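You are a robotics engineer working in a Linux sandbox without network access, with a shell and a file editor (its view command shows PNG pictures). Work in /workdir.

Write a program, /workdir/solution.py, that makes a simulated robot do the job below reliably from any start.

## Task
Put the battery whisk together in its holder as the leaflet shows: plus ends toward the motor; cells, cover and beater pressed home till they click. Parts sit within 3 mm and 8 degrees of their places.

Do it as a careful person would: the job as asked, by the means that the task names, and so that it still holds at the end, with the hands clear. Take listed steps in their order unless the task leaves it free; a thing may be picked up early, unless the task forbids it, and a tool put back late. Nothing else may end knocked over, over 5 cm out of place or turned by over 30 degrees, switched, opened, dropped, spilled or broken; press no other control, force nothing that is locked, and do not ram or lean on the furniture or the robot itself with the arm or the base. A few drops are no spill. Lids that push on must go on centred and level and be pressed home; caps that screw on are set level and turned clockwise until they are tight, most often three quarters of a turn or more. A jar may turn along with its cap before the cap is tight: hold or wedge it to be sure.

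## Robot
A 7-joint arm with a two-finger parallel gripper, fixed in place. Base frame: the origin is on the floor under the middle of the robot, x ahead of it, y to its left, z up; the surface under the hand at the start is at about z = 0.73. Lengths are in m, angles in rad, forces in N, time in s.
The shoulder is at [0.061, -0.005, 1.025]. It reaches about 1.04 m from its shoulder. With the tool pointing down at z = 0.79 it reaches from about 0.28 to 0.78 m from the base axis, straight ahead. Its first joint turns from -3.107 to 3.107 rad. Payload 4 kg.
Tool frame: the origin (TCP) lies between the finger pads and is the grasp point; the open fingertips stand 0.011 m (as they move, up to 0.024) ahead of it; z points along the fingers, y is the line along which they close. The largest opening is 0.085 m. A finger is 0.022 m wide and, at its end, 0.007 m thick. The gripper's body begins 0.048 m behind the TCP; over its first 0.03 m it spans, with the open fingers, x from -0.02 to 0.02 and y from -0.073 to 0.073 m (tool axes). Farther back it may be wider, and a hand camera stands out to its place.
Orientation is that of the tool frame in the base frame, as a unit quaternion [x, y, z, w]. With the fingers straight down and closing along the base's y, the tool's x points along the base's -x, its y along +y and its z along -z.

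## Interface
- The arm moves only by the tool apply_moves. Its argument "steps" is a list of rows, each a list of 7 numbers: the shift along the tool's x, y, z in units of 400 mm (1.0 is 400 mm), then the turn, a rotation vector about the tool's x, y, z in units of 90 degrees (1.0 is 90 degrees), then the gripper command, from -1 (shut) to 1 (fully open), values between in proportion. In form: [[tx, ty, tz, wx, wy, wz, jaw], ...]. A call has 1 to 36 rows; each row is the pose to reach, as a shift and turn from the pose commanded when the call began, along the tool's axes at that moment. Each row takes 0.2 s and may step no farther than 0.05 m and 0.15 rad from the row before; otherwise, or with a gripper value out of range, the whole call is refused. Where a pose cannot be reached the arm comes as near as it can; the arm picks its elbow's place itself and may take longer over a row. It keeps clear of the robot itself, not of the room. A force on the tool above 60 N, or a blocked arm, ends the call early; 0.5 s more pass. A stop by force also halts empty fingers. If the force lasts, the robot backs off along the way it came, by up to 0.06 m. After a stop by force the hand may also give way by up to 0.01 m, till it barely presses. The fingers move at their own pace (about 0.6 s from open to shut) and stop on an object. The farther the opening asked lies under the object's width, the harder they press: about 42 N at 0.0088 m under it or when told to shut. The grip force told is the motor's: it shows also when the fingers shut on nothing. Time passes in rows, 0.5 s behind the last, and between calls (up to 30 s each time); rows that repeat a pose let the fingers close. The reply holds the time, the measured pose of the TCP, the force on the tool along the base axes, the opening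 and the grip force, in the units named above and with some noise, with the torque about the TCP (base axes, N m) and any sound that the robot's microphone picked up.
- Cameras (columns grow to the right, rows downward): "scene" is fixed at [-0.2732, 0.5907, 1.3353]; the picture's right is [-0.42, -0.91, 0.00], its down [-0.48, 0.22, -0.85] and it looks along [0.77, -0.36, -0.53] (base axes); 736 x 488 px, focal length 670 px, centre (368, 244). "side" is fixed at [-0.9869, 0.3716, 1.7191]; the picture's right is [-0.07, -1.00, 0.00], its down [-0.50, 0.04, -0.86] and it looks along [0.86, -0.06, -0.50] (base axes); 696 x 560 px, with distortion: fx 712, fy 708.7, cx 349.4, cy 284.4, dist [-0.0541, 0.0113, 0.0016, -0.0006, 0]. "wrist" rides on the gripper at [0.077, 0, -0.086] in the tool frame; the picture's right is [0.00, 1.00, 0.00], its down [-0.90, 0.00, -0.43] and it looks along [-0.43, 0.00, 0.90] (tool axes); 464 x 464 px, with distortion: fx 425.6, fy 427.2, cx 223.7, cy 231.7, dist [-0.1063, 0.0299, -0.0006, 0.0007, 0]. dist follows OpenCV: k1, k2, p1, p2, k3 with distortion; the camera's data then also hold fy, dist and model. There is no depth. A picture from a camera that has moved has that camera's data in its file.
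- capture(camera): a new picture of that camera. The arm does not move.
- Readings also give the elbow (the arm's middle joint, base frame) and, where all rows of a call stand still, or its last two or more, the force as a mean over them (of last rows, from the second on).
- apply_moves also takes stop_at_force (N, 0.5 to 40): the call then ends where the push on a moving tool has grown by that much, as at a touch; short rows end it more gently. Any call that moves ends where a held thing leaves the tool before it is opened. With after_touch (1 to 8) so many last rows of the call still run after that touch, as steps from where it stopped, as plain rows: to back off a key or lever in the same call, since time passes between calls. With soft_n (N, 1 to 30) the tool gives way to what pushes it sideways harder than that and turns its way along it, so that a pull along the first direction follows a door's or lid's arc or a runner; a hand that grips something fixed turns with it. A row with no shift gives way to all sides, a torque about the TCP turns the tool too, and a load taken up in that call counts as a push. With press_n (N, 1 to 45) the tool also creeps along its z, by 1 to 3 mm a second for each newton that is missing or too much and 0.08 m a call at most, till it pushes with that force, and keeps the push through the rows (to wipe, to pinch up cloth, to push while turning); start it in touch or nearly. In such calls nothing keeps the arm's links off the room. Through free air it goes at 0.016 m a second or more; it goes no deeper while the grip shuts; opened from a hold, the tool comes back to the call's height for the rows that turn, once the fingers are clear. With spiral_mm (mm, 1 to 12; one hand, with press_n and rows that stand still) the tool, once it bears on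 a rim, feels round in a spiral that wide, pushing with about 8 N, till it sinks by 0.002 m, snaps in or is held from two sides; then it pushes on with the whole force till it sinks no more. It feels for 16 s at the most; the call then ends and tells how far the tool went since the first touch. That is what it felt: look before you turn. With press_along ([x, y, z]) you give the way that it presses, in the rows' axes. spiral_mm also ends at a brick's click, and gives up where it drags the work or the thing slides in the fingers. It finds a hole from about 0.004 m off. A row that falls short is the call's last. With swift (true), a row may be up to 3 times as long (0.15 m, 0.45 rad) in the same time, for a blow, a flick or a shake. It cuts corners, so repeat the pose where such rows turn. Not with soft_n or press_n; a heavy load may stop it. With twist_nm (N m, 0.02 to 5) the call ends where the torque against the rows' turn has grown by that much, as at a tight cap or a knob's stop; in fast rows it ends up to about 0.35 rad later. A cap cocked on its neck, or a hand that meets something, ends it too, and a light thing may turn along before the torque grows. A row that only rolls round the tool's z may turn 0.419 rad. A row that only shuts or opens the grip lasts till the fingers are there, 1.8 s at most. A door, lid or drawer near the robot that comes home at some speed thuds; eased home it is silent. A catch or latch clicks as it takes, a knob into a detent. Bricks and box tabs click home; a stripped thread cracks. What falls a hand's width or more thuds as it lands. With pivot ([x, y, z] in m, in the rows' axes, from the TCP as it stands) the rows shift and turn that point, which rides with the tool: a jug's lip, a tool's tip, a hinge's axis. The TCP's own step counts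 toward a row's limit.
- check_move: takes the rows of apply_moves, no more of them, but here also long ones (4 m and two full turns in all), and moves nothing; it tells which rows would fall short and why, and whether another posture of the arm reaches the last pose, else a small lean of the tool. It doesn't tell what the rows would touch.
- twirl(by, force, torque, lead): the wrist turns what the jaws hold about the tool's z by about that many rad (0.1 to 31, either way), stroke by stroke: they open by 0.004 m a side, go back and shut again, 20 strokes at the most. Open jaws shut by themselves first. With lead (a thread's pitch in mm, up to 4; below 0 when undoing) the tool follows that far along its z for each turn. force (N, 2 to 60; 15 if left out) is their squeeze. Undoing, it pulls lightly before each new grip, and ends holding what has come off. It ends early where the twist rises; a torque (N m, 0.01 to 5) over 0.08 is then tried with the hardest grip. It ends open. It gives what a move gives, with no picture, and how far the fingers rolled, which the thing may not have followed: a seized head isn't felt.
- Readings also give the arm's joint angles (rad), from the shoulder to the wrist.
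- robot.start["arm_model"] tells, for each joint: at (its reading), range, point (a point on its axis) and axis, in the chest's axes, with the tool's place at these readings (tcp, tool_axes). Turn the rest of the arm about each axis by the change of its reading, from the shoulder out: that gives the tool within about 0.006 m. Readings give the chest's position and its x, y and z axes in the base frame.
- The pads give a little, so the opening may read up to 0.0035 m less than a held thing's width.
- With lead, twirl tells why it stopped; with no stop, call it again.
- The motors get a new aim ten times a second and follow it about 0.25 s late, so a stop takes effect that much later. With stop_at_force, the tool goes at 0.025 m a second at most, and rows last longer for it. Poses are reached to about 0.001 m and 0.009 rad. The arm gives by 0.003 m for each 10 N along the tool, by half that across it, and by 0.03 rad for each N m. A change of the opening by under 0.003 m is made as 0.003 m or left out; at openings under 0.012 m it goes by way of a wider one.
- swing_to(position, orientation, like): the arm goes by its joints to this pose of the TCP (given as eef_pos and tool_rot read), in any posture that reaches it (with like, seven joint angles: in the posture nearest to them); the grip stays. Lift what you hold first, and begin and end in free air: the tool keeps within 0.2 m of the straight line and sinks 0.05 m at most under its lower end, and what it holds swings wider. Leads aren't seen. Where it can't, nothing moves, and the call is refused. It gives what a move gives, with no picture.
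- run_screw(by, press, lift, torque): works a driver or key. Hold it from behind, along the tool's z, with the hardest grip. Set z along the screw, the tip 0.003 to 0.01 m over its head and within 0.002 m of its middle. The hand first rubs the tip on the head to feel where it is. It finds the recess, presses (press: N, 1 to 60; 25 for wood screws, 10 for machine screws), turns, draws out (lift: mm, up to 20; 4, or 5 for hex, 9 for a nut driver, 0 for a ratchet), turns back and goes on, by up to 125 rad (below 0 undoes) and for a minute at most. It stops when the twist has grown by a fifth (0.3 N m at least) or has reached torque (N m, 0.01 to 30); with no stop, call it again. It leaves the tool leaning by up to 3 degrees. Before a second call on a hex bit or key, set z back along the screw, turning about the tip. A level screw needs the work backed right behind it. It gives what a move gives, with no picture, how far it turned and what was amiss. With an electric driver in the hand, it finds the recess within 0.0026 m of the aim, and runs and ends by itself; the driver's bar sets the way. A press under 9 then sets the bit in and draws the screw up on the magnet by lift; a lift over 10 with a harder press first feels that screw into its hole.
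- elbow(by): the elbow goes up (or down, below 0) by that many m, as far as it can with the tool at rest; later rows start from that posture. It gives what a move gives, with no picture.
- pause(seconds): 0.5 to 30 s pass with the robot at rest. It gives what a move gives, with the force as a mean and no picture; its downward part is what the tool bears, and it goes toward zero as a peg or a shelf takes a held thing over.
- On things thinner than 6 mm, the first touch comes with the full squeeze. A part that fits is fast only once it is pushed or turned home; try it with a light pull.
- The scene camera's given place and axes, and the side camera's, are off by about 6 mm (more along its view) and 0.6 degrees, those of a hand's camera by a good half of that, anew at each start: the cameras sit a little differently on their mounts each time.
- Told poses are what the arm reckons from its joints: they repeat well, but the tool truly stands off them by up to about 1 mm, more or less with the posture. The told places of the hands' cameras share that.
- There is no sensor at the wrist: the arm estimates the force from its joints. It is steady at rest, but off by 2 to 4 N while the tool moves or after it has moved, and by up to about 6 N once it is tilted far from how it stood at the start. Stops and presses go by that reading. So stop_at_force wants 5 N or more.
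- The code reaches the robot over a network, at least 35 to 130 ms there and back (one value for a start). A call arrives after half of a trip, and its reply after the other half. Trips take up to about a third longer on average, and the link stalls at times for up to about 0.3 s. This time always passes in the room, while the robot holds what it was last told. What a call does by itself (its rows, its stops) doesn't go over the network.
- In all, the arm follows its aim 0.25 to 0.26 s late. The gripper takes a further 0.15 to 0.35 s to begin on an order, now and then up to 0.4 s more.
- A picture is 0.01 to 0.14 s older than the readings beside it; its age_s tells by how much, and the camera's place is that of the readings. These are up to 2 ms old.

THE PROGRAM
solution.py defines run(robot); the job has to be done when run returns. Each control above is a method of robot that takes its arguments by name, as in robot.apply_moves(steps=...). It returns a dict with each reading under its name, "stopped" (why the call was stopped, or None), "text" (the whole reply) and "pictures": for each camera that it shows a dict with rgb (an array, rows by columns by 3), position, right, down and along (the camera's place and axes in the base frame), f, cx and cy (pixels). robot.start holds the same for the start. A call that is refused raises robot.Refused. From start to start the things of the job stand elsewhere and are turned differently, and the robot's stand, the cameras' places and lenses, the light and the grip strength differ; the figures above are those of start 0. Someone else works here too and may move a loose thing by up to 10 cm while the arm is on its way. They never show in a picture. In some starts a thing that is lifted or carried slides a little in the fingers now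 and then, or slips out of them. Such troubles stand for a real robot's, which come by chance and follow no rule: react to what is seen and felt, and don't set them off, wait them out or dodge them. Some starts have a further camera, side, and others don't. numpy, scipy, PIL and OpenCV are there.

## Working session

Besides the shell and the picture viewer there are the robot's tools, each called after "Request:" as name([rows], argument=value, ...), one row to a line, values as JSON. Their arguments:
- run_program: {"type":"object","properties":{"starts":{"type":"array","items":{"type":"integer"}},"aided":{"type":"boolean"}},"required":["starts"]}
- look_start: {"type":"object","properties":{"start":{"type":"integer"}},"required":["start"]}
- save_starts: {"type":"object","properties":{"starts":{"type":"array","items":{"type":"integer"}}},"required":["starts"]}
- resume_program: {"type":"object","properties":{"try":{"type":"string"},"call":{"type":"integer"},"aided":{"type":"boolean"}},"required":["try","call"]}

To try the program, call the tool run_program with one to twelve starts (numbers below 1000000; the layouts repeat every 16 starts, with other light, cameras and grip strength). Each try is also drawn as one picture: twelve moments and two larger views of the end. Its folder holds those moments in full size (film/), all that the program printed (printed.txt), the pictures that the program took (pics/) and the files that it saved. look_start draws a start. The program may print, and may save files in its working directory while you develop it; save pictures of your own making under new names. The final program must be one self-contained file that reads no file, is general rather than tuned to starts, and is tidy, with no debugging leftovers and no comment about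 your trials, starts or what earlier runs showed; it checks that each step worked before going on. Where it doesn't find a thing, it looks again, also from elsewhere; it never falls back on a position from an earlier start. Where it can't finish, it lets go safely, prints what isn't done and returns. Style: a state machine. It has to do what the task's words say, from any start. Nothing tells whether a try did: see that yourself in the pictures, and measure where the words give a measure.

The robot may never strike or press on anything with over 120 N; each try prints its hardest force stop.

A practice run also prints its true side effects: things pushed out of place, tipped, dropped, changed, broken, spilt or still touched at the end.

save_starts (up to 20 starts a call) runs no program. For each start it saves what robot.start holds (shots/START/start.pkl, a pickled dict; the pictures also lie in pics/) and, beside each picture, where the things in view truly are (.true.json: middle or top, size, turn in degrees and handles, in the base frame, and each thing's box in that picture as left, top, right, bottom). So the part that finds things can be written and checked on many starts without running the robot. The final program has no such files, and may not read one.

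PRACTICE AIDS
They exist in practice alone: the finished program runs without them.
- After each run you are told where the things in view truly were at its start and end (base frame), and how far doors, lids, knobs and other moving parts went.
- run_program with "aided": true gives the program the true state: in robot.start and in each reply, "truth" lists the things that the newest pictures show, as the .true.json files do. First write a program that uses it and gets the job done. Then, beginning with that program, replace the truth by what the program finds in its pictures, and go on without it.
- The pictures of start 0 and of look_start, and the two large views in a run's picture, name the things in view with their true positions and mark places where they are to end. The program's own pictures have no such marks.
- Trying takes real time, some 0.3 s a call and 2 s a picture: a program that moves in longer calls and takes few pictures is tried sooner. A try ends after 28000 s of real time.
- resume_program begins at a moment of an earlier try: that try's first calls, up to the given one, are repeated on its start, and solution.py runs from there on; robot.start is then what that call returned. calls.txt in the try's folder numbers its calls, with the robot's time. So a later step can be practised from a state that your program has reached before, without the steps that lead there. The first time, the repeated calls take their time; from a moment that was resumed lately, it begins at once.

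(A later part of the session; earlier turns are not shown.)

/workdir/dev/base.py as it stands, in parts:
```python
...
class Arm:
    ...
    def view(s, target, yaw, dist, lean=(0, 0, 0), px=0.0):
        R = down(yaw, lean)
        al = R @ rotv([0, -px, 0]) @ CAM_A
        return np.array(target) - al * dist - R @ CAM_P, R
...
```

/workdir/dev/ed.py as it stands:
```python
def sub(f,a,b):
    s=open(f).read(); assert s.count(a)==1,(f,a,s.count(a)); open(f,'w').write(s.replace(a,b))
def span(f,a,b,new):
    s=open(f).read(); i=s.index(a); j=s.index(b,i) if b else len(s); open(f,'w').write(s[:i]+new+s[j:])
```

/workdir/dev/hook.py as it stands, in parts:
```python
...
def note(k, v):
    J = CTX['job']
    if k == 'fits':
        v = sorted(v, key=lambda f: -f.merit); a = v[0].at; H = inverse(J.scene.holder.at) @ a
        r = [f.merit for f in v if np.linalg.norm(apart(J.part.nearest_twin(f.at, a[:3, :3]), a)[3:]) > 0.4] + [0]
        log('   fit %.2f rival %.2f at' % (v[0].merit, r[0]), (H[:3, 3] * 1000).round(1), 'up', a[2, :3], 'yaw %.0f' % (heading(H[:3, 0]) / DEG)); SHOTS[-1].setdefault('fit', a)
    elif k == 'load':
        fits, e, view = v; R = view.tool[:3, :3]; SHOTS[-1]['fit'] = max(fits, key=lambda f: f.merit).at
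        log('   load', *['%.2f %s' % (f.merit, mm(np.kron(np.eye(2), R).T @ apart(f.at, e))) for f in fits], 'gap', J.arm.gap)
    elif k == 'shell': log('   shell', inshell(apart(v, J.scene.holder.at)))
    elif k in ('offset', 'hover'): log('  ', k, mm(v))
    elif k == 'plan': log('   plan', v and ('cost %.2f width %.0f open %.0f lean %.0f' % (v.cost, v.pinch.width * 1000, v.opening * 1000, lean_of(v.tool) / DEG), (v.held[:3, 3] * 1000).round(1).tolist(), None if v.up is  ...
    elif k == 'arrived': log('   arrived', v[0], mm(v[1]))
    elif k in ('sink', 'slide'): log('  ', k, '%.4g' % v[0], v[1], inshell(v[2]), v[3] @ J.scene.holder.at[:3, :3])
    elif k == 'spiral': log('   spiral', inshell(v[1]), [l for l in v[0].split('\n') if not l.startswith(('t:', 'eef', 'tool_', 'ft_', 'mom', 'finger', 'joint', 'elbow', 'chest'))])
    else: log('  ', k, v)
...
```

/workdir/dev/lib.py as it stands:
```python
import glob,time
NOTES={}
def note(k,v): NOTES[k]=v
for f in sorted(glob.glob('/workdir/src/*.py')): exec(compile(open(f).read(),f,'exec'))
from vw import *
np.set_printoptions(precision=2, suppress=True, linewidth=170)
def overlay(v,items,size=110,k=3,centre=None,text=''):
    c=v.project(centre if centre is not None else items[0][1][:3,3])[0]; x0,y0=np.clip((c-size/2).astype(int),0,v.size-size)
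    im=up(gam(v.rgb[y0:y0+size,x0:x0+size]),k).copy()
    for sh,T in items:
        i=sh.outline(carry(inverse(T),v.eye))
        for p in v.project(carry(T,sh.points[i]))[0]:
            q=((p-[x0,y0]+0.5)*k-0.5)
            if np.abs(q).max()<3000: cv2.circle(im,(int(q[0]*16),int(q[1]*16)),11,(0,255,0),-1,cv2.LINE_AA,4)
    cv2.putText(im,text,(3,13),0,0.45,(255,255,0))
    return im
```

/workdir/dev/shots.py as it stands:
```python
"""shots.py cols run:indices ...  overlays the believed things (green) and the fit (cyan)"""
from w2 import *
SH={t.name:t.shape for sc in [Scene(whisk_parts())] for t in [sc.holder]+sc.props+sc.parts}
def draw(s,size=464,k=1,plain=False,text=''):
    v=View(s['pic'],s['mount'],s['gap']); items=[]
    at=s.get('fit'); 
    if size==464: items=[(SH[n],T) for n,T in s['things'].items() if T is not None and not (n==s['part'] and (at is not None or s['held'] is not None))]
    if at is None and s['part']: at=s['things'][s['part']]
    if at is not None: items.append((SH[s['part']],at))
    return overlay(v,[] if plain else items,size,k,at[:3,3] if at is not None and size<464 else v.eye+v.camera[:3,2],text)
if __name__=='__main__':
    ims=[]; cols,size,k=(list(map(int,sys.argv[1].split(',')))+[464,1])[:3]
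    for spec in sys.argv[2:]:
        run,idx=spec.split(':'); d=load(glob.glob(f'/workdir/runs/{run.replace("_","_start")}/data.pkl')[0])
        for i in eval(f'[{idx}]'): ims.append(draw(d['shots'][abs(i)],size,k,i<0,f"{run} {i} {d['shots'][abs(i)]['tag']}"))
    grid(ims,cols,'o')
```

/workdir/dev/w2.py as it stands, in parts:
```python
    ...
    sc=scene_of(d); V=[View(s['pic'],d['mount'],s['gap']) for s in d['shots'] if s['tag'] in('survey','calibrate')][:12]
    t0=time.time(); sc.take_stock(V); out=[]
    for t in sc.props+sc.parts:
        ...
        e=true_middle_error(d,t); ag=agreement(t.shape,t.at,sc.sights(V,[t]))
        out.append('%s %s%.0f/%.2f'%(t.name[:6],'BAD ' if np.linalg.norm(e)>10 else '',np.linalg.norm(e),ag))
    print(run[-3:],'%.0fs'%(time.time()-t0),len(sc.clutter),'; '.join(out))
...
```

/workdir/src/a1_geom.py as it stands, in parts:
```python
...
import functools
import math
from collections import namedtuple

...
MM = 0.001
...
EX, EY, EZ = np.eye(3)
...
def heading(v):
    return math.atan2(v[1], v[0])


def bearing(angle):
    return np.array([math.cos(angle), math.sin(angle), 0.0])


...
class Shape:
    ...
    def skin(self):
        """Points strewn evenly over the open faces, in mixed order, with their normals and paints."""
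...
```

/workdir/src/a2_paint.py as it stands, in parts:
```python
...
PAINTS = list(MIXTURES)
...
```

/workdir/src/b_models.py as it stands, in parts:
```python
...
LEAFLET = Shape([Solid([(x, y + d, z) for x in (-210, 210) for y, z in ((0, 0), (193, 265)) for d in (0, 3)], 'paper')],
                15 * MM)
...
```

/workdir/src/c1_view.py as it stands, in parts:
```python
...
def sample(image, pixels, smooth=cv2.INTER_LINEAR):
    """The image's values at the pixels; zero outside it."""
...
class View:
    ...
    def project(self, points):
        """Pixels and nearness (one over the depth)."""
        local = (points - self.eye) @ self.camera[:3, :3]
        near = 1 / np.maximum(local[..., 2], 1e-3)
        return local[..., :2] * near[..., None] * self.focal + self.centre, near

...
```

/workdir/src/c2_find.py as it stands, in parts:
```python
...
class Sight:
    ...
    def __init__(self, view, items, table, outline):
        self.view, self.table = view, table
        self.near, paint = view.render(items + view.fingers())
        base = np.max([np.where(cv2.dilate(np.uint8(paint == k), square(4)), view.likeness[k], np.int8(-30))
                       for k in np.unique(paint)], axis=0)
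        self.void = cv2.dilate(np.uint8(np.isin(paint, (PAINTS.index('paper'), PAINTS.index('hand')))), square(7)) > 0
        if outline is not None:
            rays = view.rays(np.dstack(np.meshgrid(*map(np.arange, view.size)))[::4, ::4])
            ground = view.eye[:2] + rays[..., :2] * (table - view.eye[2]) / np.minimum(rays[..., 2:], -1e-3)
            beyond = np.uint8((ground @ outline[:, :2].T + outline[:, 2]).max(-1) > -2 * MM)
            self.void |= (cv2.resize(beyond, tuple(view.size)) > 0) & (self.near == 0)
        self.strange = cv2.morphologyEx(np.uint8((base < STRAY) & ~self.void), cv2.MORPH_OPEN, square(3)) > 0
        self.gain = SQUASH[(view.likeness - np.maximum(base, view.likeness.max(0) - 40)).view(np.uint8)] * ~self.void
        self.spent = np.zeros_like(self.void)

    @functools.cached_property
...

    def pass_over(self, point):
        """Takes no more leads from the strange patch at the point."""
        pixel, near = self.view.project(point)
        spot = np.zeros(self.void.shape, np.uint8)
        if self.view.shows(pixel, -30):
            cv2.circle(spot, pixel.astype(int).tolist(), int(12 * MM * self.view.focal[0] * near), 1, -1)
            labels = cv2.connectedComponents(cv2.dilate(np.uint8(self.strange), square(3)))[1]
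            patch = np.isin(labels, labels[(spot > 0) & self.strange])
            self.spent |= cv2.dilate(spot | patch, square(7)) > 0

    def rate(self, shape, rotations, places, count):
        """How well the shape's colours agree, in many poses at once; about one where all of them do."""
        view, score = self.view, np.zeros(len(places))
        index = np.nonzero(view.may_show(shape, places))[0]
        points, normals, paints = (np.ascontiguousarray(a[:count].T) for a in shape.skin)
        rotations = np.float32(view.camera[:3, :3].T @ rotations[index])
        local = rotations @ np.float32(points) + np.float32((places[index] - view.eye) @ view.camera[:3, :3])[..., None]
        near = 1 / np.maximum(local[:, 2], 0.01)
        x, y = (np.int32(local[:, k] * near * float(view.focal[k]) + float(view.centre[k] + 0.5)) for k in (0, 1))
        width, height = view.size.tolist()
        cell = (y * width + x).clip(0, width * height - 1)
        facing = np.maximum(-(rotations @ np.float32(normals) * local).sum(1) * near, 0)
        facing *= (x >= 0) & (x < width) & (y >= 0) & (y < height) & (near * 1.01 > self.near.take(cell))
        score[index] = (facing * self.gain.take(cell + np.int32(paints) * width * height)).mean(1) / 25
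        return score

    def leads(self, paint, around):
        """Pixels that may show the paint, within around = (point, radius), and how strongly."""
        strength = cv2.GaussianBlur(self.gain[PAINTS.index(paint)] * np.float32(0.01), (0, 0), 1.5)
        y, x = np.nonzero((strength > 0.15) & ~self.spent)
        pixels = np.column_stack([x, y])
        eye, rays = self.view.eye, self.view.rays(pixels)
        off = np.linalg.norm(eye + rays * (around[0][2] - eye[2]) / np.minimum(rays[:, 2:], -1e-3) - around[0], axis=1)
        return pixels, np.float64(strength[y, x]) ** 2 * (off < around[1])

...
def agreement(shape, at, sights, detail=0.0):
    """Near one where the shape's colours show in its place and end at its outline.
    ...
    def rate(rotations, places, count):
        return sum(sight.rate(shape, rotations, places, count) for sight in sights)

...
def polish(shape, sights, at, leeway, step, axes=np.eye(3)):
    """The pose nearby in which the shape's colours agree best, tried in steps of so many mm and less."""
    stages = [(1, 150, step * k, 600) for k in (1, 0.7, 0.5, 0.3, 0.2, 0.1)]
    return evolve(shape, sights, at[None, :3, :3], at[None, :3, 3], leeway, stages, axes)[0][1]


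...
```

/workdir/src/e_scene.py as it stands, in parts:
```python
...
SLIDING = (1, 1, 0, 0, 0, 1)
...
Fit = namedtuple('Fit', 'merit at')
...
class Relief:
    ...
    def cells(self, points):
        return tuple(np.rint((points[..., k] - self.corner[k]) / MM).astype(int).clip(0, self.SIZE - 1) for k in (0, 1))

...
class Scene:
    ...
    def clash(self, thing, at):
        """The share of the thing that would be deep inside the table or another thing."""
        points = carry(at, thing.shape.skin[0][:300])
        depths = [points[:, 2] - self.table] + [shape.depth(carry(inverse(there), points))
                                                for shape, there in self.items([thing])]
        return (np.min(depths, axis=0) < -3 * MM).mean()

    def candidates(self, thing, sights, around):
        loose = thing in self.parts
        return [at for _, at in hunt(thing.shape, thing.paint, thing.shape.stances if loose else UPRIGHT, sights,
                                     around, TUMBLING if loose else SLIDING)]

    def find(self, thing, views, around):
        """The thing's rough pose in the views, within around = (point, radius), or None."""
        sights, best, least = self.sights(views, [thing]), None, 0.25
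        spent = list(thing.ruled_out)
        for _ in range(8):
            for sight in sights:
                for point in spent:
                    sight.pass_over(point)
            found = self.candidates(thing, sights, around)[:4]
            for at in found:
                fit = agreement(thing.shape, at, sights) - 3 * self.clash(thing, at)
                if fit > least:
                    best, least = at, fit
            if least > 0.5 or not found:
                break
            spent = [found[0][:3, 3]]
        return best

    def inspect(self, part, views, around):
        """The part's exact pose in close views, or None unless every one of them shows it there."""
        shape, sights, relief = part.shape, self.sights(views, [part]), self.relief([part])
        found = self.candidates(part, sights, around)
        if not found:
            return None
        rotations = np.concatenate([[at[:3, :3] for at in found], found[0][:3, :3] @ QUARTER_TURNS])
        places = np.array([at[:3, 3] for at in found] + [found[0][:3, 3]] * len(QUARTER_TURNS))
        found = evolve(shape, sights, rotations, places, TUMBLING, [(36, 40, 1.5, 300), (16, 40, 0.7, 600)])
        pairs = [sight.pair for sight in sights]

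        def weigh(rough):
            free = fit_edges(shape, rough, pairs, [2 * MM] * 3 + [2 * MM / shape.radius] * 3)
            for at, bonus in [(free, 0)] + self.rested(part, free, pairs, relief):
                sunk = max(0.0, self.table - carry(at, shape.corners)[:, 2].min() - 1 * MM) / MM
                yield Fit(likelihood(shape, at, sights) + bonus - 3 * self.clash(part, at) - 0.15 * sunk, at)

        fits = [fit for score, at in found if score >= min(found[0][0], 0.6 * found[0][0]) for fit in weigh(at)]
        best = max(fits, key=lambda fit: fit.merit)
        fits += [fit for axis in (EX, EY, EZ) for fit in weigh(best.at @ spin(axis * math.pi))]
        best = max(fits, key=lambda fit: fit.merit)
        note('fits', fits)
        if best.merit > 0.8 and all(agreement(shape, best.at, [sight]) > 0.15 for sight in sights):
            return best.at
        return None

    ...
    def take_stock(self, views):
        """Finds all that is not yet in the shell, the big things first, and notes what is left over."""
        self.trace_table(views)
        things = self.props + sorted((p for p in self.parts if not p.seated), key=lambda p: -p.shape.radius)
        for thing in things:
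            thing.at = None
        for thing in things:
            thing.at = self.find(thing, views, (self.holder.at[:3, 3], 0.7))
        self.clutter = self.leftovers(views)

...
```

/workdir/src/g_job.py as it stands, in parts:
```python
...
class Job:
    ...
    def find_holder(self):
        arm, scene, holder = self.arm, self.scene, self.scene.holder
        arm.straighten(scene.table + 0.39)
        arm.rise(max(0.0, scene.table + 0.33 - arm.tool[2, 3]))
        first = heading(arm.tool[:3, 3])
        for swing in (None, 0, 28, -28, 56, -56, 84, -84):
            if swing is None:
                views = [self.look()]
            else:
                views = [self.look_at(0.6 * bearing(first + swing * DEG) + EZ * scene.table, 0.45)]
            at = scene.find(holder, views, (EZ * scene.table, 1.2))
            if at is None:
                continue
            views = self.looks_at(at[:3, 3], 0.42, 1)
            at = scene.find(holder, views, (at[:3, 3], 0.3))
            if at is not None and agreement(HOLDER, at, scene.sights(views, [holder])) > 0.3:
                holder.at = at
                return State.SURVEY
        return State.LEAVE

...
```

View /workdir/view/o.png

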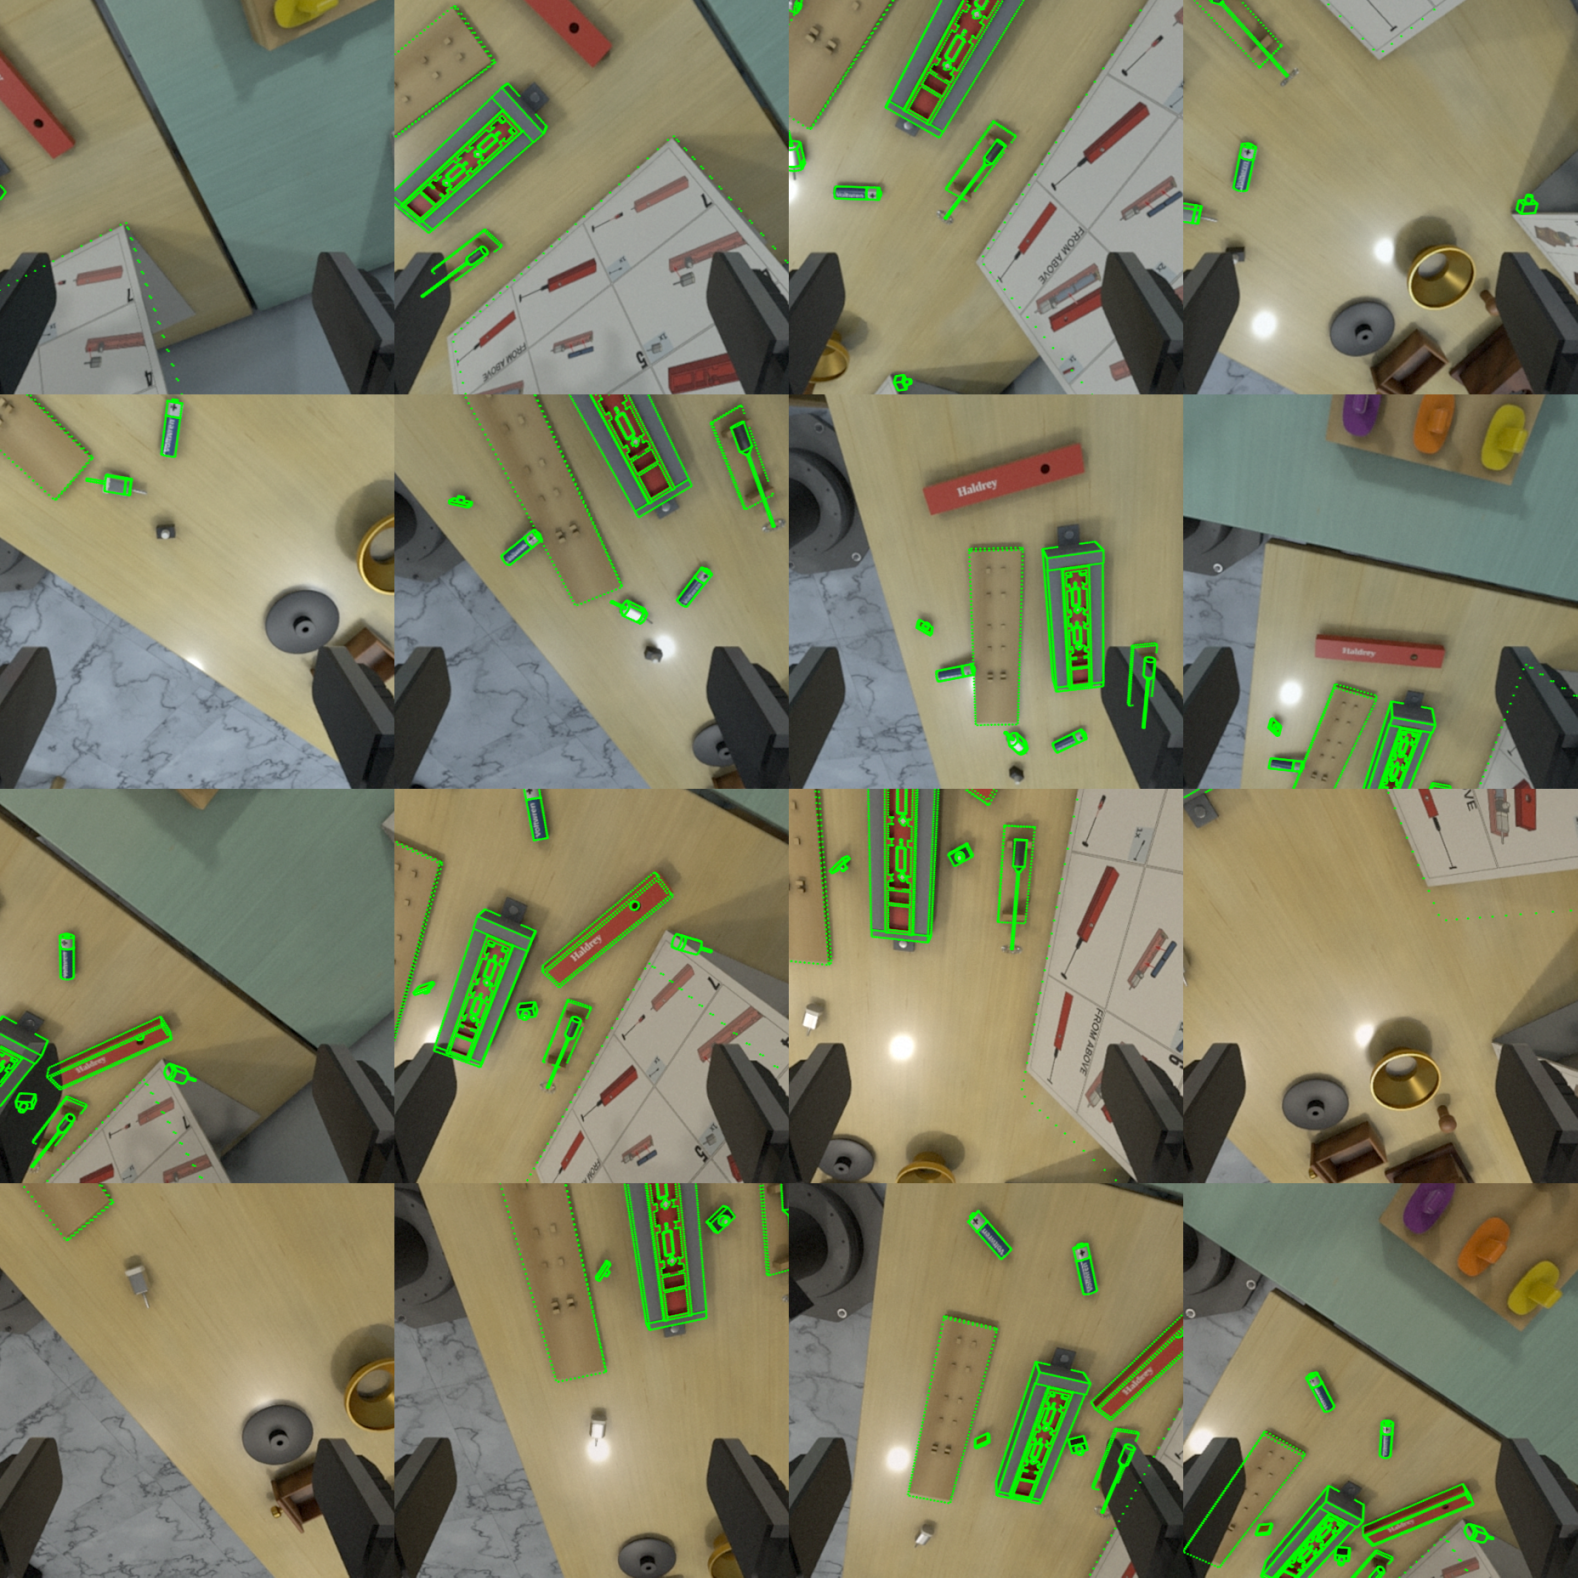

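```bash
cd /workdir && ./py - <<'E'
from ed import *
f='src/c2_find.py'
sub(f,"        self.spent = np.zeros_like(self.void)\n","")
span(f,"    def pass_over(self","    def rate(self","")
sub(f,"np.nonzero((strength > 0.15) & ~self.spent)","np.nonzero(strength > 0.15)")
f='src/e_scene.py'
span(f,"    def find(self, thing","    def inspect(self",'''    def sites(self, thing, sights, around):
        """Spots where the views agree on a patch of the thing's paint and of its width, the clearest first."""
        shape, paint, pitch = thing.shape, PAINTS.index(thing.paint), 2.5 * MM
        painted = shape.skin[0][shape.skin[2] == paint]
        steps = np.arange(-around[1], around[1], pitch)
        spots = np.stack(np.meshgrid(steps, steps, [0]), -1)[:, :, 0] + [*around[0][:2], self.table]
        spots[..., 2] += painted[:, 2].mean() - shape.corners[:, 2].min()
        if thing in self.parts:
            relief = self.relief([thing])
            spots[..., 2] += relief.top[relief.cells(spots)] * relief.UNIT
        votes = sum(sample(np.dstack([np.maximum(sight.gain[paint], 0) * np.float32(0.01), ~sight.void]),
                           sight.view.project(spots)[0]) for sight in sights)
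        share, blur = votes[..., 0] / (votes[..., 1] + 0.7), np.ptp(painted, axis=0)[:2].clip(12 * MM).min() / pitch / 3
        patch = cv2.GaussianBlur(share, (0, 0), blur) - 1.5 * cv2.GaussianBlur(share, (0, 0), 3 * blur)
        for point in thing.ruled_out:
            patch[np.linalg.norm((spots - point)[..., :2], axis=-1) < 15 * MM] = 0
        while patch.max() > 0.01:
            spot = spots[np.unravel_index(patch.argmax(), patch.shape)]
            patch[np.linalg.norm((spots - spot)[..., :2], axis=-1) < shape.radius + 10 * MM] = 0
            yield spot, shape.radius + 15 * MM

    def find(self, thing, views, around):
        """The thing's rough pose in the views, within around = (point, radius), or None."""
        sights, best = self.sights(views, [thing]), Fit(0.25, None)
        for site in [around] if thing.shape is LEAFLET else itertools.islice(self.sites(thing, sights, around), 6):
            for at in self.candidates(thing, sights, site)[:4]:
                merit = agreement(thing.shape, at, sights, 0.3) - 3 * self.clash(thing, at)
                best = max(best, Fit(merit, at), key=lambda fit: fit.merit)
            note('site', (thing.name, site[0], best.merit))
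            if best.merit > 0.5:
                break
        if best.at is not None and thing in self.props:
            return polish(thing.shape, sights, best.at, SLIDING, thing.shape.radius / MM / 20)
        return best.at

''')
sub(f,"(self.holder.at[:3, 3], 0.7))","(self.holder.at[:3, 3], 0.45 if thing in self.props else 0.6))")
sub('src/a1_geom.py',"import math\n","import itertools\nimport math\n")
sub('src/g_job.py',"(EZ * scene.table, 1.2))","(0.55 * bearing(heading(views[0].eye)) + EZ * scene.table, 0.6))")
sub('dev/hook.py',"    elif k == 'shell':","    elif k == 'site': pass\n    elif k == 'shell':")
sub('dev/lib.py',"def note(k,v): NOTES[k]=v","def note(k,v):\n    NOTES[k]=v\n    if k=='site': NOTES.setdefault('sites',[]).append(v)")
sub('dev/w2.py',"out.append('%s %s%.0f/%.2f'%(t.name[:6],'BAD ' if np.linalg.norm(e)>10 else '',np.linalg.norm(e),ag))","""S=[s for s in NOTES['sites'] if s[0]==t.name]; rank=next(k for k,s in enumerate(S) if s[2]==S[-1][2])
        out.append('%s %s%.0f/%.2f%s'%(t.name[:4],'BAD ' if np.linalg.norm(e)>10 else '',np.linalg.norm(e),S[-1][2],'#%d'%rank if rank else ''))""")
sub('dev/w2.py',"t0=time.time(); sc.take","NOTES['sites']=[]; t0=time.time(); sc.take")
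E
./py dev/w2.py '01[023]_*'
```

```text
t32 18s 2243 leaf 5/0.40; cell 2/0.78; notc 2/0.41; spri 2/0.39#1; swit 1/0.65; moto 1/0.52; fron 3/0.68; rear 4/0.67; cove 1/0.58#1; beat 7/0.34#1
t36 13s 475 leaf 6/0.53; cell 3/0.74; notc 2/0.50; spri 3/0.66; swit 2/0.59; moto 4/0.58; fron 4/0.68; rear 4/0.44; cove 4/0.44; beat 3/0.58
t46 12s 1121 leaf 10/0.48; cell 2/0.81; notc 2/0.55; spri 3/0.55; swit 3/0.55; moto 5/0.56; fron 3/0.68; rear 2/0.50; cove 2/0.56#1; beat 3/0.50
t38 14s 131 leaf BAD 12/0.41; cell 1/0.74; notc 2/0.39; spri 1/0.43#2; swit 2/0.50; moto 3/0.60; fron 3/0.61; rear 3/0.64; cove 2/0.55; beat 2/0.60
t40 14s 1454 leaf BAD 21/0.46; cell 3/0.79; notc 1/0.46#1; spri 2/0.52; swit 3/0.47; moto 3/0.52; fron 3/0.70; rear 4/0.50; cove 3/0.57; beat 3/0.50
t41 14s 2339 leaf 8/0.42; cell 1/0.77; notc 2/0.56; spri 1/0.61; swit 2/0.66; moto 3/0.42; fron 3/0.68; rear 3/0.70; cove 3/0.57; beat 3/0.47#1
t38 16s 114 leaf BAD 15/0.57; cell 1/0.75; notc 2/0.39; spri 2/0.43#2; swit 2/0.48; moto 3/0.60; fron 4/0.60; rear 2/0.64; cove 2/0.55; beat 4/0.59
t41 12s 2410 leaf BAD 22/0.52; cell 2/0.78; notc 2/0.56; spri 1/0.67; swit 2/0.66; moto 3/0.42#1; fron 3/0.68; rear 2/0.69; cove 1/0.58; beat 2/0.50
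```

```bash
cd /workdir && ./mk
```

```text
(no output)
```

Request:
run_program(starts=[48,49,58,52], aided=true)

```text
start 48: the program ran to its end; ended at 469 s after 318 calls; force stops 0; side effects: none; picture: runs/014_start48/film.png
truly, at the start (base frame, m): spring contact middle [0.456, 0.53, 0.738], turned -67.0 degrees; switch block middle [0.431, 0.32, 0.736], turned 158.0 degrees; motor middle [0.578, 0.219, 0.738], turned 147.0 degrees; cell middle [0.379, 0.182, 0.737], turned -160.0 degrees; cell middle [0.422, 0.151, 0.737], turned 45.0 degrees; whisk cover middle [0.389, 0.525, 0.738], turned 133.0 degrees; beater middle [0.619, 0.334, 0.752], turned -141.0 degrees; hopper cover middle [0.707, -0.014, 0.741], turned 135.0 degrees; grounds drawer middle [0.771, -0.092, 0.75], turned -45.0 degrees; mill hopper middle [0.799, 0.078, 0.751], turned 135.0 degrees
truly, at the end (base frame, m): spring contact middle [0.387, 0.426, 0.764], turned -45.0 degrees; switch block middle [0.431, 0.32, 0.736], turned 158.0 degrees; motor middle [0.578, 0.219, 0.738], turned 147.0 degrees; cell middle [0.379, 0.182, 0.737], turned -160.0 degrees; cell middle [0.422, 0.151, 0.737], turned 45.0 degrees; whisk cover middle [0.389, 0.525, 0.738], turned 133.0 degrees; beater middle [0.619, 0.334, 0.752], turned -141.0 degrees; lolly stick middle [0.021, 0.587, 0.789], turned -45.0 degrees; lolly stick middle [0.064, 0.629, 0.789], turned -45.0 degrees; lolly stick middle [0.106, 0.672, 0.789], turned -45.0 degrees; lolly stick middle [-0.042, 0.651, 0.789], turned -45.0 degrees; lolly stick middle [0.0, 0.693, 0.789], turned -45.0 degrees; slotted block middle [0.032, 0.661, 0.759], turned -45.0 degrees; lolly stick middle [0.042, 0.735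, 0.789], turned -45.0 degrees
Not done: spring contact, switch block, motor, front cell, rear cell, cover, beater not in place.
calls 318 t 468.9 shots 99 cpu 140 tries [2, 0, 0, 0, 0, 0, 0] mishaps 0

start 49: the program ran to its end; ended at 517 s after 343 calls; force stops 0; side effects: none; picture: runs/014_start49/film.png
truly, at the start (base frame, m): spring contact middle [0.501, 0.28, 0.738], turned 76.0 degrees; switch block middle [0.673, 0.292, 0.742], turned 148.0 degrees; motor middle [0.594, 0.178, 0.738], turned 176.0 degrees; cell middle [0.457, 0.565, 0.737], turned 66.0 degrees; cell middle [0.687, 0.113, 0.737], turned -5.0 degrees; whisk cover middle [0.476, 0.48, 0.738], turned 131.0 degrees; beater middle [0.703, 0.435, 0.752], turned -134.0 degrees; cell board middle [0.502, 0.361, 0.737], turned -45.0 degrees; hopper cover middle [0.849, 0.057, 0.741], turned 135.0 degrees
truly, at the end (base frame, m): spring contact middle [0.528, 0.496, 0.764], turned -45.0 degrees; switch block middle [0.611, 0.414, 0.768], turned 135.0 degrees; motor middle [0.633, 0.391, 0.764], turned 135.0 degrees; cell middle [0.587, 0.438, 0.763], turned -45.0 degrees; cell middle [0.551, 0.474, 0.763], turned -45.0 degrees; whisk cover middle [0.58, 0.445, 0.767], turned -45.0 degrees; beater middle [0.678, 0.346, 0.759], turned -151.0 degrees; whisk shell middle [0.58, 0.445, 0.759], turned -45.0 degrees; notched rest middle [0.687, 0.445, 0.741], turned -31.0 degrees; cell board middle [0.502, 0.361, 0.737], turned -45.0 degrees; leaflet middle [0.823, 0.528, 0.863], turned -49.0 degrees; mill hopper middle [0.94, 0.148, 0.751], turned 135.0 degrees; hopper cover middle [0.849, 0.057, 0.741], turned 135.0 degrees
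The whisk is put together.
calls 343 t 517.1 shots 64 cpu 66 tries [1, 1, 1, 1, 1, 2, 1] mishaps 0

start 58: the program ran to its end; ended at 458 s after 323 calls; force stops 0; side effects: none; picture: runs/014_start58/film.png
truly, at the start (base frame, m): spring contact middle [0.631, 0.314, 0.735], turned 117.0 degrees; switch block middle [0.336, 0.413, 0.75], turned -5.0 degrees; motor middle [0.707, 0.218, 0.738], turned 155.0 degrees; cell middle [0.374, 0.306, 0.737], turned 157.0 degrees; cell middle [0.479, 0.4, 0.737], turned -174.0 degrees; whisk cover middle [0.456, 0.599, 0.738], turned 74.0 degrees; beater middle [0.699, 0.33, 0.752], turned -154.0 degrees; cell board middle [0.452, 0.35, 0.737], turned -40.0 degrees; whisk shell middle [0.545, 0.409, 0.759], turned -45.0 degrees; notched rest middle [0.687, 0.345, 0.741], turned -51.0 degrees
truly, at the end (base frame, m): spring contact middle [0.494, 0.461, 0.764], turned -45.0 degrees; switch block middle [0.576, 0.379, 0.768], turned -46.0 degrees; motor middle [0.598, 0.357, 0.764], turned 135.0 degrees; cell middle [0.552, 0.403, 0.763], turned -45.0 degrees; cell middle [0.516, 0.439, 0.763], turned -45.0 degrees; whisk cover middle [0.545, 0.41, 0.767], turned -45.0 degrees; beater middle [0.643, 0.311, 0.76], turned -159.0 degrees; notched rest middle [0.687, 0.345, 0.741], turned -51.0 degrees; whisk shell middle [0.545, 0.41, 0.759], turned -45.0 degrees; leaflet middle [0.828, 0.45, 0.863], turned -51.0 degrees; cell board middle [0.452, 0.35, 0.737], turned -40.0 degrees; mill hopper middle [0.905, 0.113, 0.751], turned 135.0 degrees; hopper cover middle [0.813, 0.021, 0.741], turned 135.0 degrees
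The whisk is put together.
calls 323 t 458.4 shots 61 cpu 62 tries [2, 1, 1, 1, 1, 1, 2] mishaps 0

start 52: the program ran to its end; ended at 459 s after 318 calls; force stops 0; side effects: none; picture: runs/014_start52/film.png
truly, at the start (base frame, m): spring contact middle [0.045, 0.714, 0.738], turned 115.0 degrees; switch block middle [-0.048, 0.575, 0.742], turned 39.0 degrees; motor middle [0.285, 0.518, 0.738], turned -131.0 degrees; cell middle [0.235, 0.573, 0.737], turned 94.0 degrees; cell middle [0.047, 0.464, 0.743], turned -97.0 degrees; whisk cover middle [0.053, 0.651, 0.738], turned 160.0 degrees; beater middle [0.269, 0.673, 0.752], turned -113.0 degrees; hopper cover middle [0.56, 0.49, 0.741], turned 180.0 degrees
truly, at the end (base frame, m): spring contact middle [0.032, 0.576, 0.764], turned 0.0 degrees; switch block middle [-0.048, 0.575, 0.742], turned 39.0 degrees; motor middle [0.285, 0.518, 0.738], turned -131.0 degrees; cell middle [0.235, 0.573, 0.737], turned 94.0 degrees; cell middle [0.047, 0.464, 0.743], turned -97.0 degrees; whisk cover middle [0.053, 0.651, 0.738], turned 160.0 degrees; beater middle [0.269, 0.673, 0.752], turned -113.0 degrees; lolly stick middle [-0.35, 0.49, 0.789], turned 0.0 degrees; lolly stick middle [-0.35, 0.43, 0.789], turned 0.0 degrees; lolly stick middle [-0.35, 0.55, 0.789], turned 0.0 degrees; lolly stick middle [-0.44, 0.49, 0.789], turned 0.0 degrees; lolly stick middle [-0.44, 0.43, 0.789], turned 0.0 degrees; slotted block middle [-0.395, 0.49, 0.759], turned 0.0 degrees; lolly stick middle [-0.44, 0.55, 0.789], turned 0.0 degrees
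Not done: spring contact, switch block, motor, front cell, rear cell, cover, beater not in place.
calls 317 t 458.9 shots 96 cpu 122 tries [2, 0, 0, 0, 0, 0, 0] mishaps 3
```

```bash
cd /workdir; for s in 48 52; do head -34 runs/014_start$s/log.txt | cut -c1-200; echo; done; grep -A22 'LOCATE beater' runs/014_start49/log.txt | cut -c1-250;  grep -A40 'LOCATE beater' runs/014_start58/log.txt | cut -c1-250; head -34 runs/014_start58/log.txt | cut -c1-200; grep -E 'MISHAP|stopped' runs/014_start52/log.txt | cut -c1-250
```

```text
#0 s0 FIND_HOLDER None
#11 s4 SURVEY None
#35 s12 TAKE_STOCK None
#35 s12 CALIBRATE None
   #45 elbow None None REACH [0.4487, 0.3684, 0.8592] [-0.3, -0.6, 0.1] [0.716, 0.712, -0.07, 1.45, 0.056, 0.977, 1.815]
#49 s16 TAKE_STOCK None
#49 s16 CHOOSE None
#49 s16 LOCATE spring contact
   fit 1.92 rival 1.82 at [-100.6  124.   -17.8] up [-0. -0.  1.] yaw -21
   offset [-25.2 124.0 -25.8 | 0.1 -0.0 -21.5]
   fit 1.98 rival 1.80 at [-142.2   71.9  -18. ] up [-0. -0.  1.] yaw 178
#57 s18 GRIP spring contact
   plan ('cost 0.00 width 3 open 19 lean 0', [0.0, 0.0, 28.2], None)
   hover [-0.2 0.0 0.0 | 0.0 0.0 -0.6]
   arrived True [-1.2 -0.1 -0.2 | -0.5 0.0 -0.1]
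#66 s19 SEAT spring contact
   load 1.85 [0.0 -0.0 0.0 | 0.0 0.2 -0.0] 1.40 [1.3 -0.0 -2.8 | 0.0 6.1 -0.0] gap 0.0032
   shell [-0.2 0.3 -0.4 | 0.0 -0.0 0.1]
   sink 0.0035 True [-0.3 0.1 -0.2 | -0.2 0.2 -0.3] [ 0.99 -0.29 -0.6 ]
   sink 0 True [-0.3 -0.1 0.1 | -0.2 0.2 -0.3] [-0.14 -0.71 -0.4 ]
#77 s20 CHECK spring contact
   check (np.float64(1.4104063136657752), np.float64(0.19506659697518186))
   offset [-1.2 -0.3 2.2 | -0.3 0.4 0.3]
#85 s22 LOCATE spring contact
   fit 1.46 rival 1.41 at [-76.8   1.1   9.5] up [ 0. -1.  0.] yaw 0
   fit 1.39 rival 1.33 at [-76.7   0.1   8. ] up [-0. -0.  1.] yaw 0
#94 s25 SEARCH spring contact
#101 s27 SURVEY spring contact
#125 s35 TAKE_STOCK spring contact
#125 s35 CHOOSE spring contact
#125 s35 SURVEY spring contact
#149 s43 TAKE_STOCK spring contact
#149 s43 CHOOSE spring contact
#149 s43 SURVEY spring contact

#0 s0 FIND_HOLDER None
#11 s4 SURVEY None
#35 s12 TAKE_STOCK None
#35 s12 CALIBRATE None
#48 s16 TAKE_STOCK None
#48 s16 CHOOSE None
#48 s16 LOCATE spring contact
   fit 2.26 rival 2.07 at [-54.5 137.3 -18.6] up [-0. -0.  1.] yaw 116
   offset [20.9 137.3 -26.6 | -0.1 0.4 115.5]
#54 s18 GRIP spring contact
   plan ('cost 0.16 width 3 open 19 lean 8', [-0.1, 0.0, 28.2], None)
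   hover [0.3 -0.3 0.0 | 0.0 0.0 -0.4]
   arrived True [-0.6 0.0 -0.2 | 0.0 -0.1 0.1]
#62 s19 SEAT spring contact
   load 1.24 [-0.2 0.0 0.0 | -0.0 0.1 0.0] 0.88 [-3.1 0.0 5.1 | -0.0 0.4 -0.0] gap 0.0031
   shell [0.2 -0.5 -0.1 | 0.0 0.0 0.1]
   sink 0.0035 True [0.0 0.3 4.2 | 0.2 0.0 -0.2] [ 4.6  -3.68  5.31]
   #70 apply_moves stopped in row 5: it sank and bears again, or is held from two sides; the commanded pose is now the measured one None  [0.0299, 0.5784, 0.7916] [3.3, -4.2, -0.8] [1.538, 0.979, -0.1
   spiral [5.1 0.1 0.4 | 0.6 0.2 -0.3] ['mean force: [3.14, -3.82, 5.55]', 'the tool went since the first touch: [0.005, -0.0001, -0.0071]', 'stopped in row 5: it sank and bears again, or is held from
#74 s20 CHECK spring contact
   check (np.float64(-0.10760792014825038), np.float64(-0.8270094499246184))
#82 s22 LOCATE spring contact
   fit 1.38 rival 1.25 at [-71.2   1.2   8. ] up [0. 0. 1.] yaw 0
   fit 1.65 rival 1.43 at [-71.3   0.9   8. ] up [0. 0. 1.] yaw 1
#91 s25 SEARCH spring contact
#98 s27 SURVEY spring contact
#122 s35 TAKE_STOCK spring contact
#122 s35 CHOOSE spring contact
#122 s35 SURVEY spring contact
#146 s43 TAKE_STOCK spring contact
#146 s43 CHOOSE spring contact
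#146 s43 SURVEY spring contact
   #168 apply_moves None None REACH [-0.3075, 0.4733, 1.0326] [2.2, -1.7, -1.3] [1.934, 0.885, -0.955, 0.78, 0.693, 1.709, 0.138]
   MISHAP ['survey', 'look_at', 'travel']

#308 s58 LOCATE beater
   fit 2.06 rival 0.99 at [50.6 69.3 -4.5] up [ 0.   -0.75  0.66] yaw 14
   offset [-44.7 69.6 -12.0 | -0.0 -0.0 14.2]
#314 s60 GRIP beater
   plan ('cost 0.68 width 12 open 28 lean 13', [10.0, 0.0, 20.6], None)
   hover [0.4 -0.0 0.0 | -0.0 -0.0 0.3]
   arrived True [-0.4 0.0 -0.6 | 0.3 0.1 0.1]
#322 s61 PUSH_ON beater
   load 1.99 [-0.6 0.1 -0.1 | -0.0 -0.1 -0.1] 1.77 [-3.6 0.1 5.5 | -0.0 -10.8 -0.0] gap 0.012
   shell [0.2 -0.1 -0.0 | -0.0 0.0 0.0]
   slide 11 True [0.9 1.1 1.2 | 0.1 0.0 0.1] [-0.07  0.07 -0.1 ]
   slide 3 True [3.1 0.7 0.8 | 0.0 -0.1 0.0] [ 3.25  0.56 -0.2 ]
   #332 apply_moves None snap  [0.6502, 0.3735, 0.7863] [8.4, -7.5, -1.3] [0.504, 1.216, -0.442, 0.682, 0.579, 1.3, 1.518]
   press (12, array([ 8.4, -7.5, -1.3]), np.float64(-0.0014089015562212342), ['snap'])
#335 s62 CHECK beater
   check (np.float64(1.5360315996584861), np.float64(0.27419531205648356))
   offset [-0.2 -0.1 0.3 | -0.0 0.5 0.7]
#342 s64 CHOOSE beater
#342 s64 LEAVE None
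#282 s53 LOCATE beater
   fit 2.31 rival 0.62 at [120.8  58.2  -4.5] up [-0.    0.02 -1.  ] yaw -6
   offset [26.2 58.2 -12.0 | -0.0 -0.1 -6.0]
#288 s55 GRIP beater
   plan ('cost 0.50 width 12 open 28 lean 9', [10.0, 0.0, 20.6], None)
   hover [0.1 -0.4 -0.0 | -0.0 -0.0 0.2]
   arrived True [-0.4 0.2 0.6 | -0.3 -0.0 0.1]
#296 s56 PUSH_ON beater
   load 2.19 [-0.3 0.1 0.2 | 0.0 0.1 0.0] 1.87 [-2.5 0.1 4.2 | -0.0 -2.1 0.0] gap 0.012
   shell [0.4 0.2 -0.3 | -0.0 0.0 0.0]
   slide 11 True [-0.2 0.2 0.5 | -0.0 0.3 0.1] [-0.5   0.77 -0.8 ]
   slide 3 True [2.5 0.2 -0.0 | 0.0 -0.0 -0.2] [ 1.91  0.5  -0.7 ]
   #306 apply_moves None snap  [0.6174, 0.3371, 0.7859] [8.9, -7.2, -1.0] [0.504, 1.058, -0.112, 0.969, 0.126, 1.11, 1.721]
   press (12, array([ 8.9, -7.2, -1. ]), np.float64(-0.0016127904322086374), ['snap'])
#309 s57 CHECK beater
   check (np.float64(1.1287261796146266), np.float64(0.20432662525437228))
#316 s59 LOCATE beater
   fit 1.93 rival 0.94 at [94.5  0.8  6.2] up [0.   1.   0.01] yaw 0
   offset [0.4 0.6 -1.3 | 0.0 -0.0 0.9]
#322 s61 CHOOSE beater
#322 s61 LEAVE None
#0 s0 FIND_HOLDER None
#5 s2 SURVEY None
#29 s10 TAKE_STOCK None
#29 s10 CALIBRATE None
#42 s14 TAKE_STOCK None
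#42 s14 CHOOSE None
#42 s14 LOCATE spring contact
   fit 2.07 rival 2.04 at [129.7  -7.2 -19.8] up [-0.76 -0.01  0.64] yaw 162
   offset [205.1 -7.2 -27.8 | -68.9 11.0 147.8]
#50 s16 GRIP spring contact
   plan ('cost 10.39 width 19 open 35 lean 20', [0.0, 0.0, 22.9], [0.0, 0.0, 1.0])
   hover [-0.2 -0.2 -0.0 | 0.0 0.0 -0.3]
   arrived True [0.1 0.4 -0.3 | -0.3 0.0 -0.1]
#58 s17 PARK spring contact
#65 s17 CHOOSE spring contact
#65 s17 LOCATE spring contact
   fit 2.29 rival 2.15 at [141.4 -27.6 -17.7] up [-0.  0.  1.] yaw 135
   offset [216.8 -27.6 -25.7 | -0.2 0.3 135.2]
#72 s19 GRIP spring contact
   plan ('cost 0.54 width 3 open 19 lean 0', [0.0, 0.0, 28.2], None)
   hover [-0.0 -0.2 0.0 | 0.0 -0.0 -0.1]
   arrived True [-0.1 -0.2 0.1 | -0.1 0.1 -0.1]
#80 s20 SEAT spring contact
   load 1.14 [-0.0 -0.0 0.0 | 0.0 0.8 -0.0] 0.98 [2.2 -0.1 -4.2 | 0.0 28.0 -0.0] gap 0.0032
   shell [-0.1 -0.3 -0.4 | 0.0 -0.0 -0.0]
   sink 0.0035 True [0.4 0.4 3.9 | -0.2 0.2 0.2] [ 0.92 -0.89  5.41]
   #88 apply_moves stopped in row 5: it sank and bears again, or is held from two sides; the commanded pose is now the measured one None  [0.4928, 0.4643, 0.793] [-0.3, 0.5, 0.1] [0.698, 1.042, -0.288
   spiral [0.0 1.4 0.7 | -0.2 0.1 0.2] ['mean force: [-0.38, -0.59, 4.68]', 'the tool went since the first touch: [0.0004, 0.0009, -0.0066]', 'stopped in row 5: it sank and bears again, or is held fro
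#92 s21 CHECK spring contact
   check (np.float64(1.5594678441645942), np.float64(0.2615934426229515))
   offset [-0.2 0.3 0.2 | -2.6 -3.5 -0.3]
#99 s23 CHOOSE spring contact
#99 s23 LOCATE switch block
   fit 2.13 rival 1.78 at [-150.1 -146.    -9.2] up [-0.  0.  1.] yaw -140
   #70 apply_moves stopped in row 5: it sank and bears again, or is held from two sides; the commanded pose is now the measured one None  [0.0299, 0.5784, 0.7916] [3.3, -4.2, -0.8] [1.538, 0.979, -0.169, 1.147, 0.141, 1.143, -0.136]
   spiral [5.1 0.1 0.4 | 0.6 0.2 -0.3] ['mean force: [3.14, -3.82, 5.55]', 'the tool went since the first touch: [0.005, -0.0001, -0.0071]', 'stopped in row 5: it sank and bears again, or is held from two sides; the commanded pose is now the measured
   MISHAP ['survey', 'look_at', 'travel']
   MISHAP ['survey', 'look_at', 'travel']
   MISHAP ['survey', 'look_at', 'travel']
```

```bash
cd /workdir && ./py dev/shots.py 4,140,3 014_48:16,17,18,19,20,21 014_52:17,18,19,20,21,22
```

```text
(no output)
```

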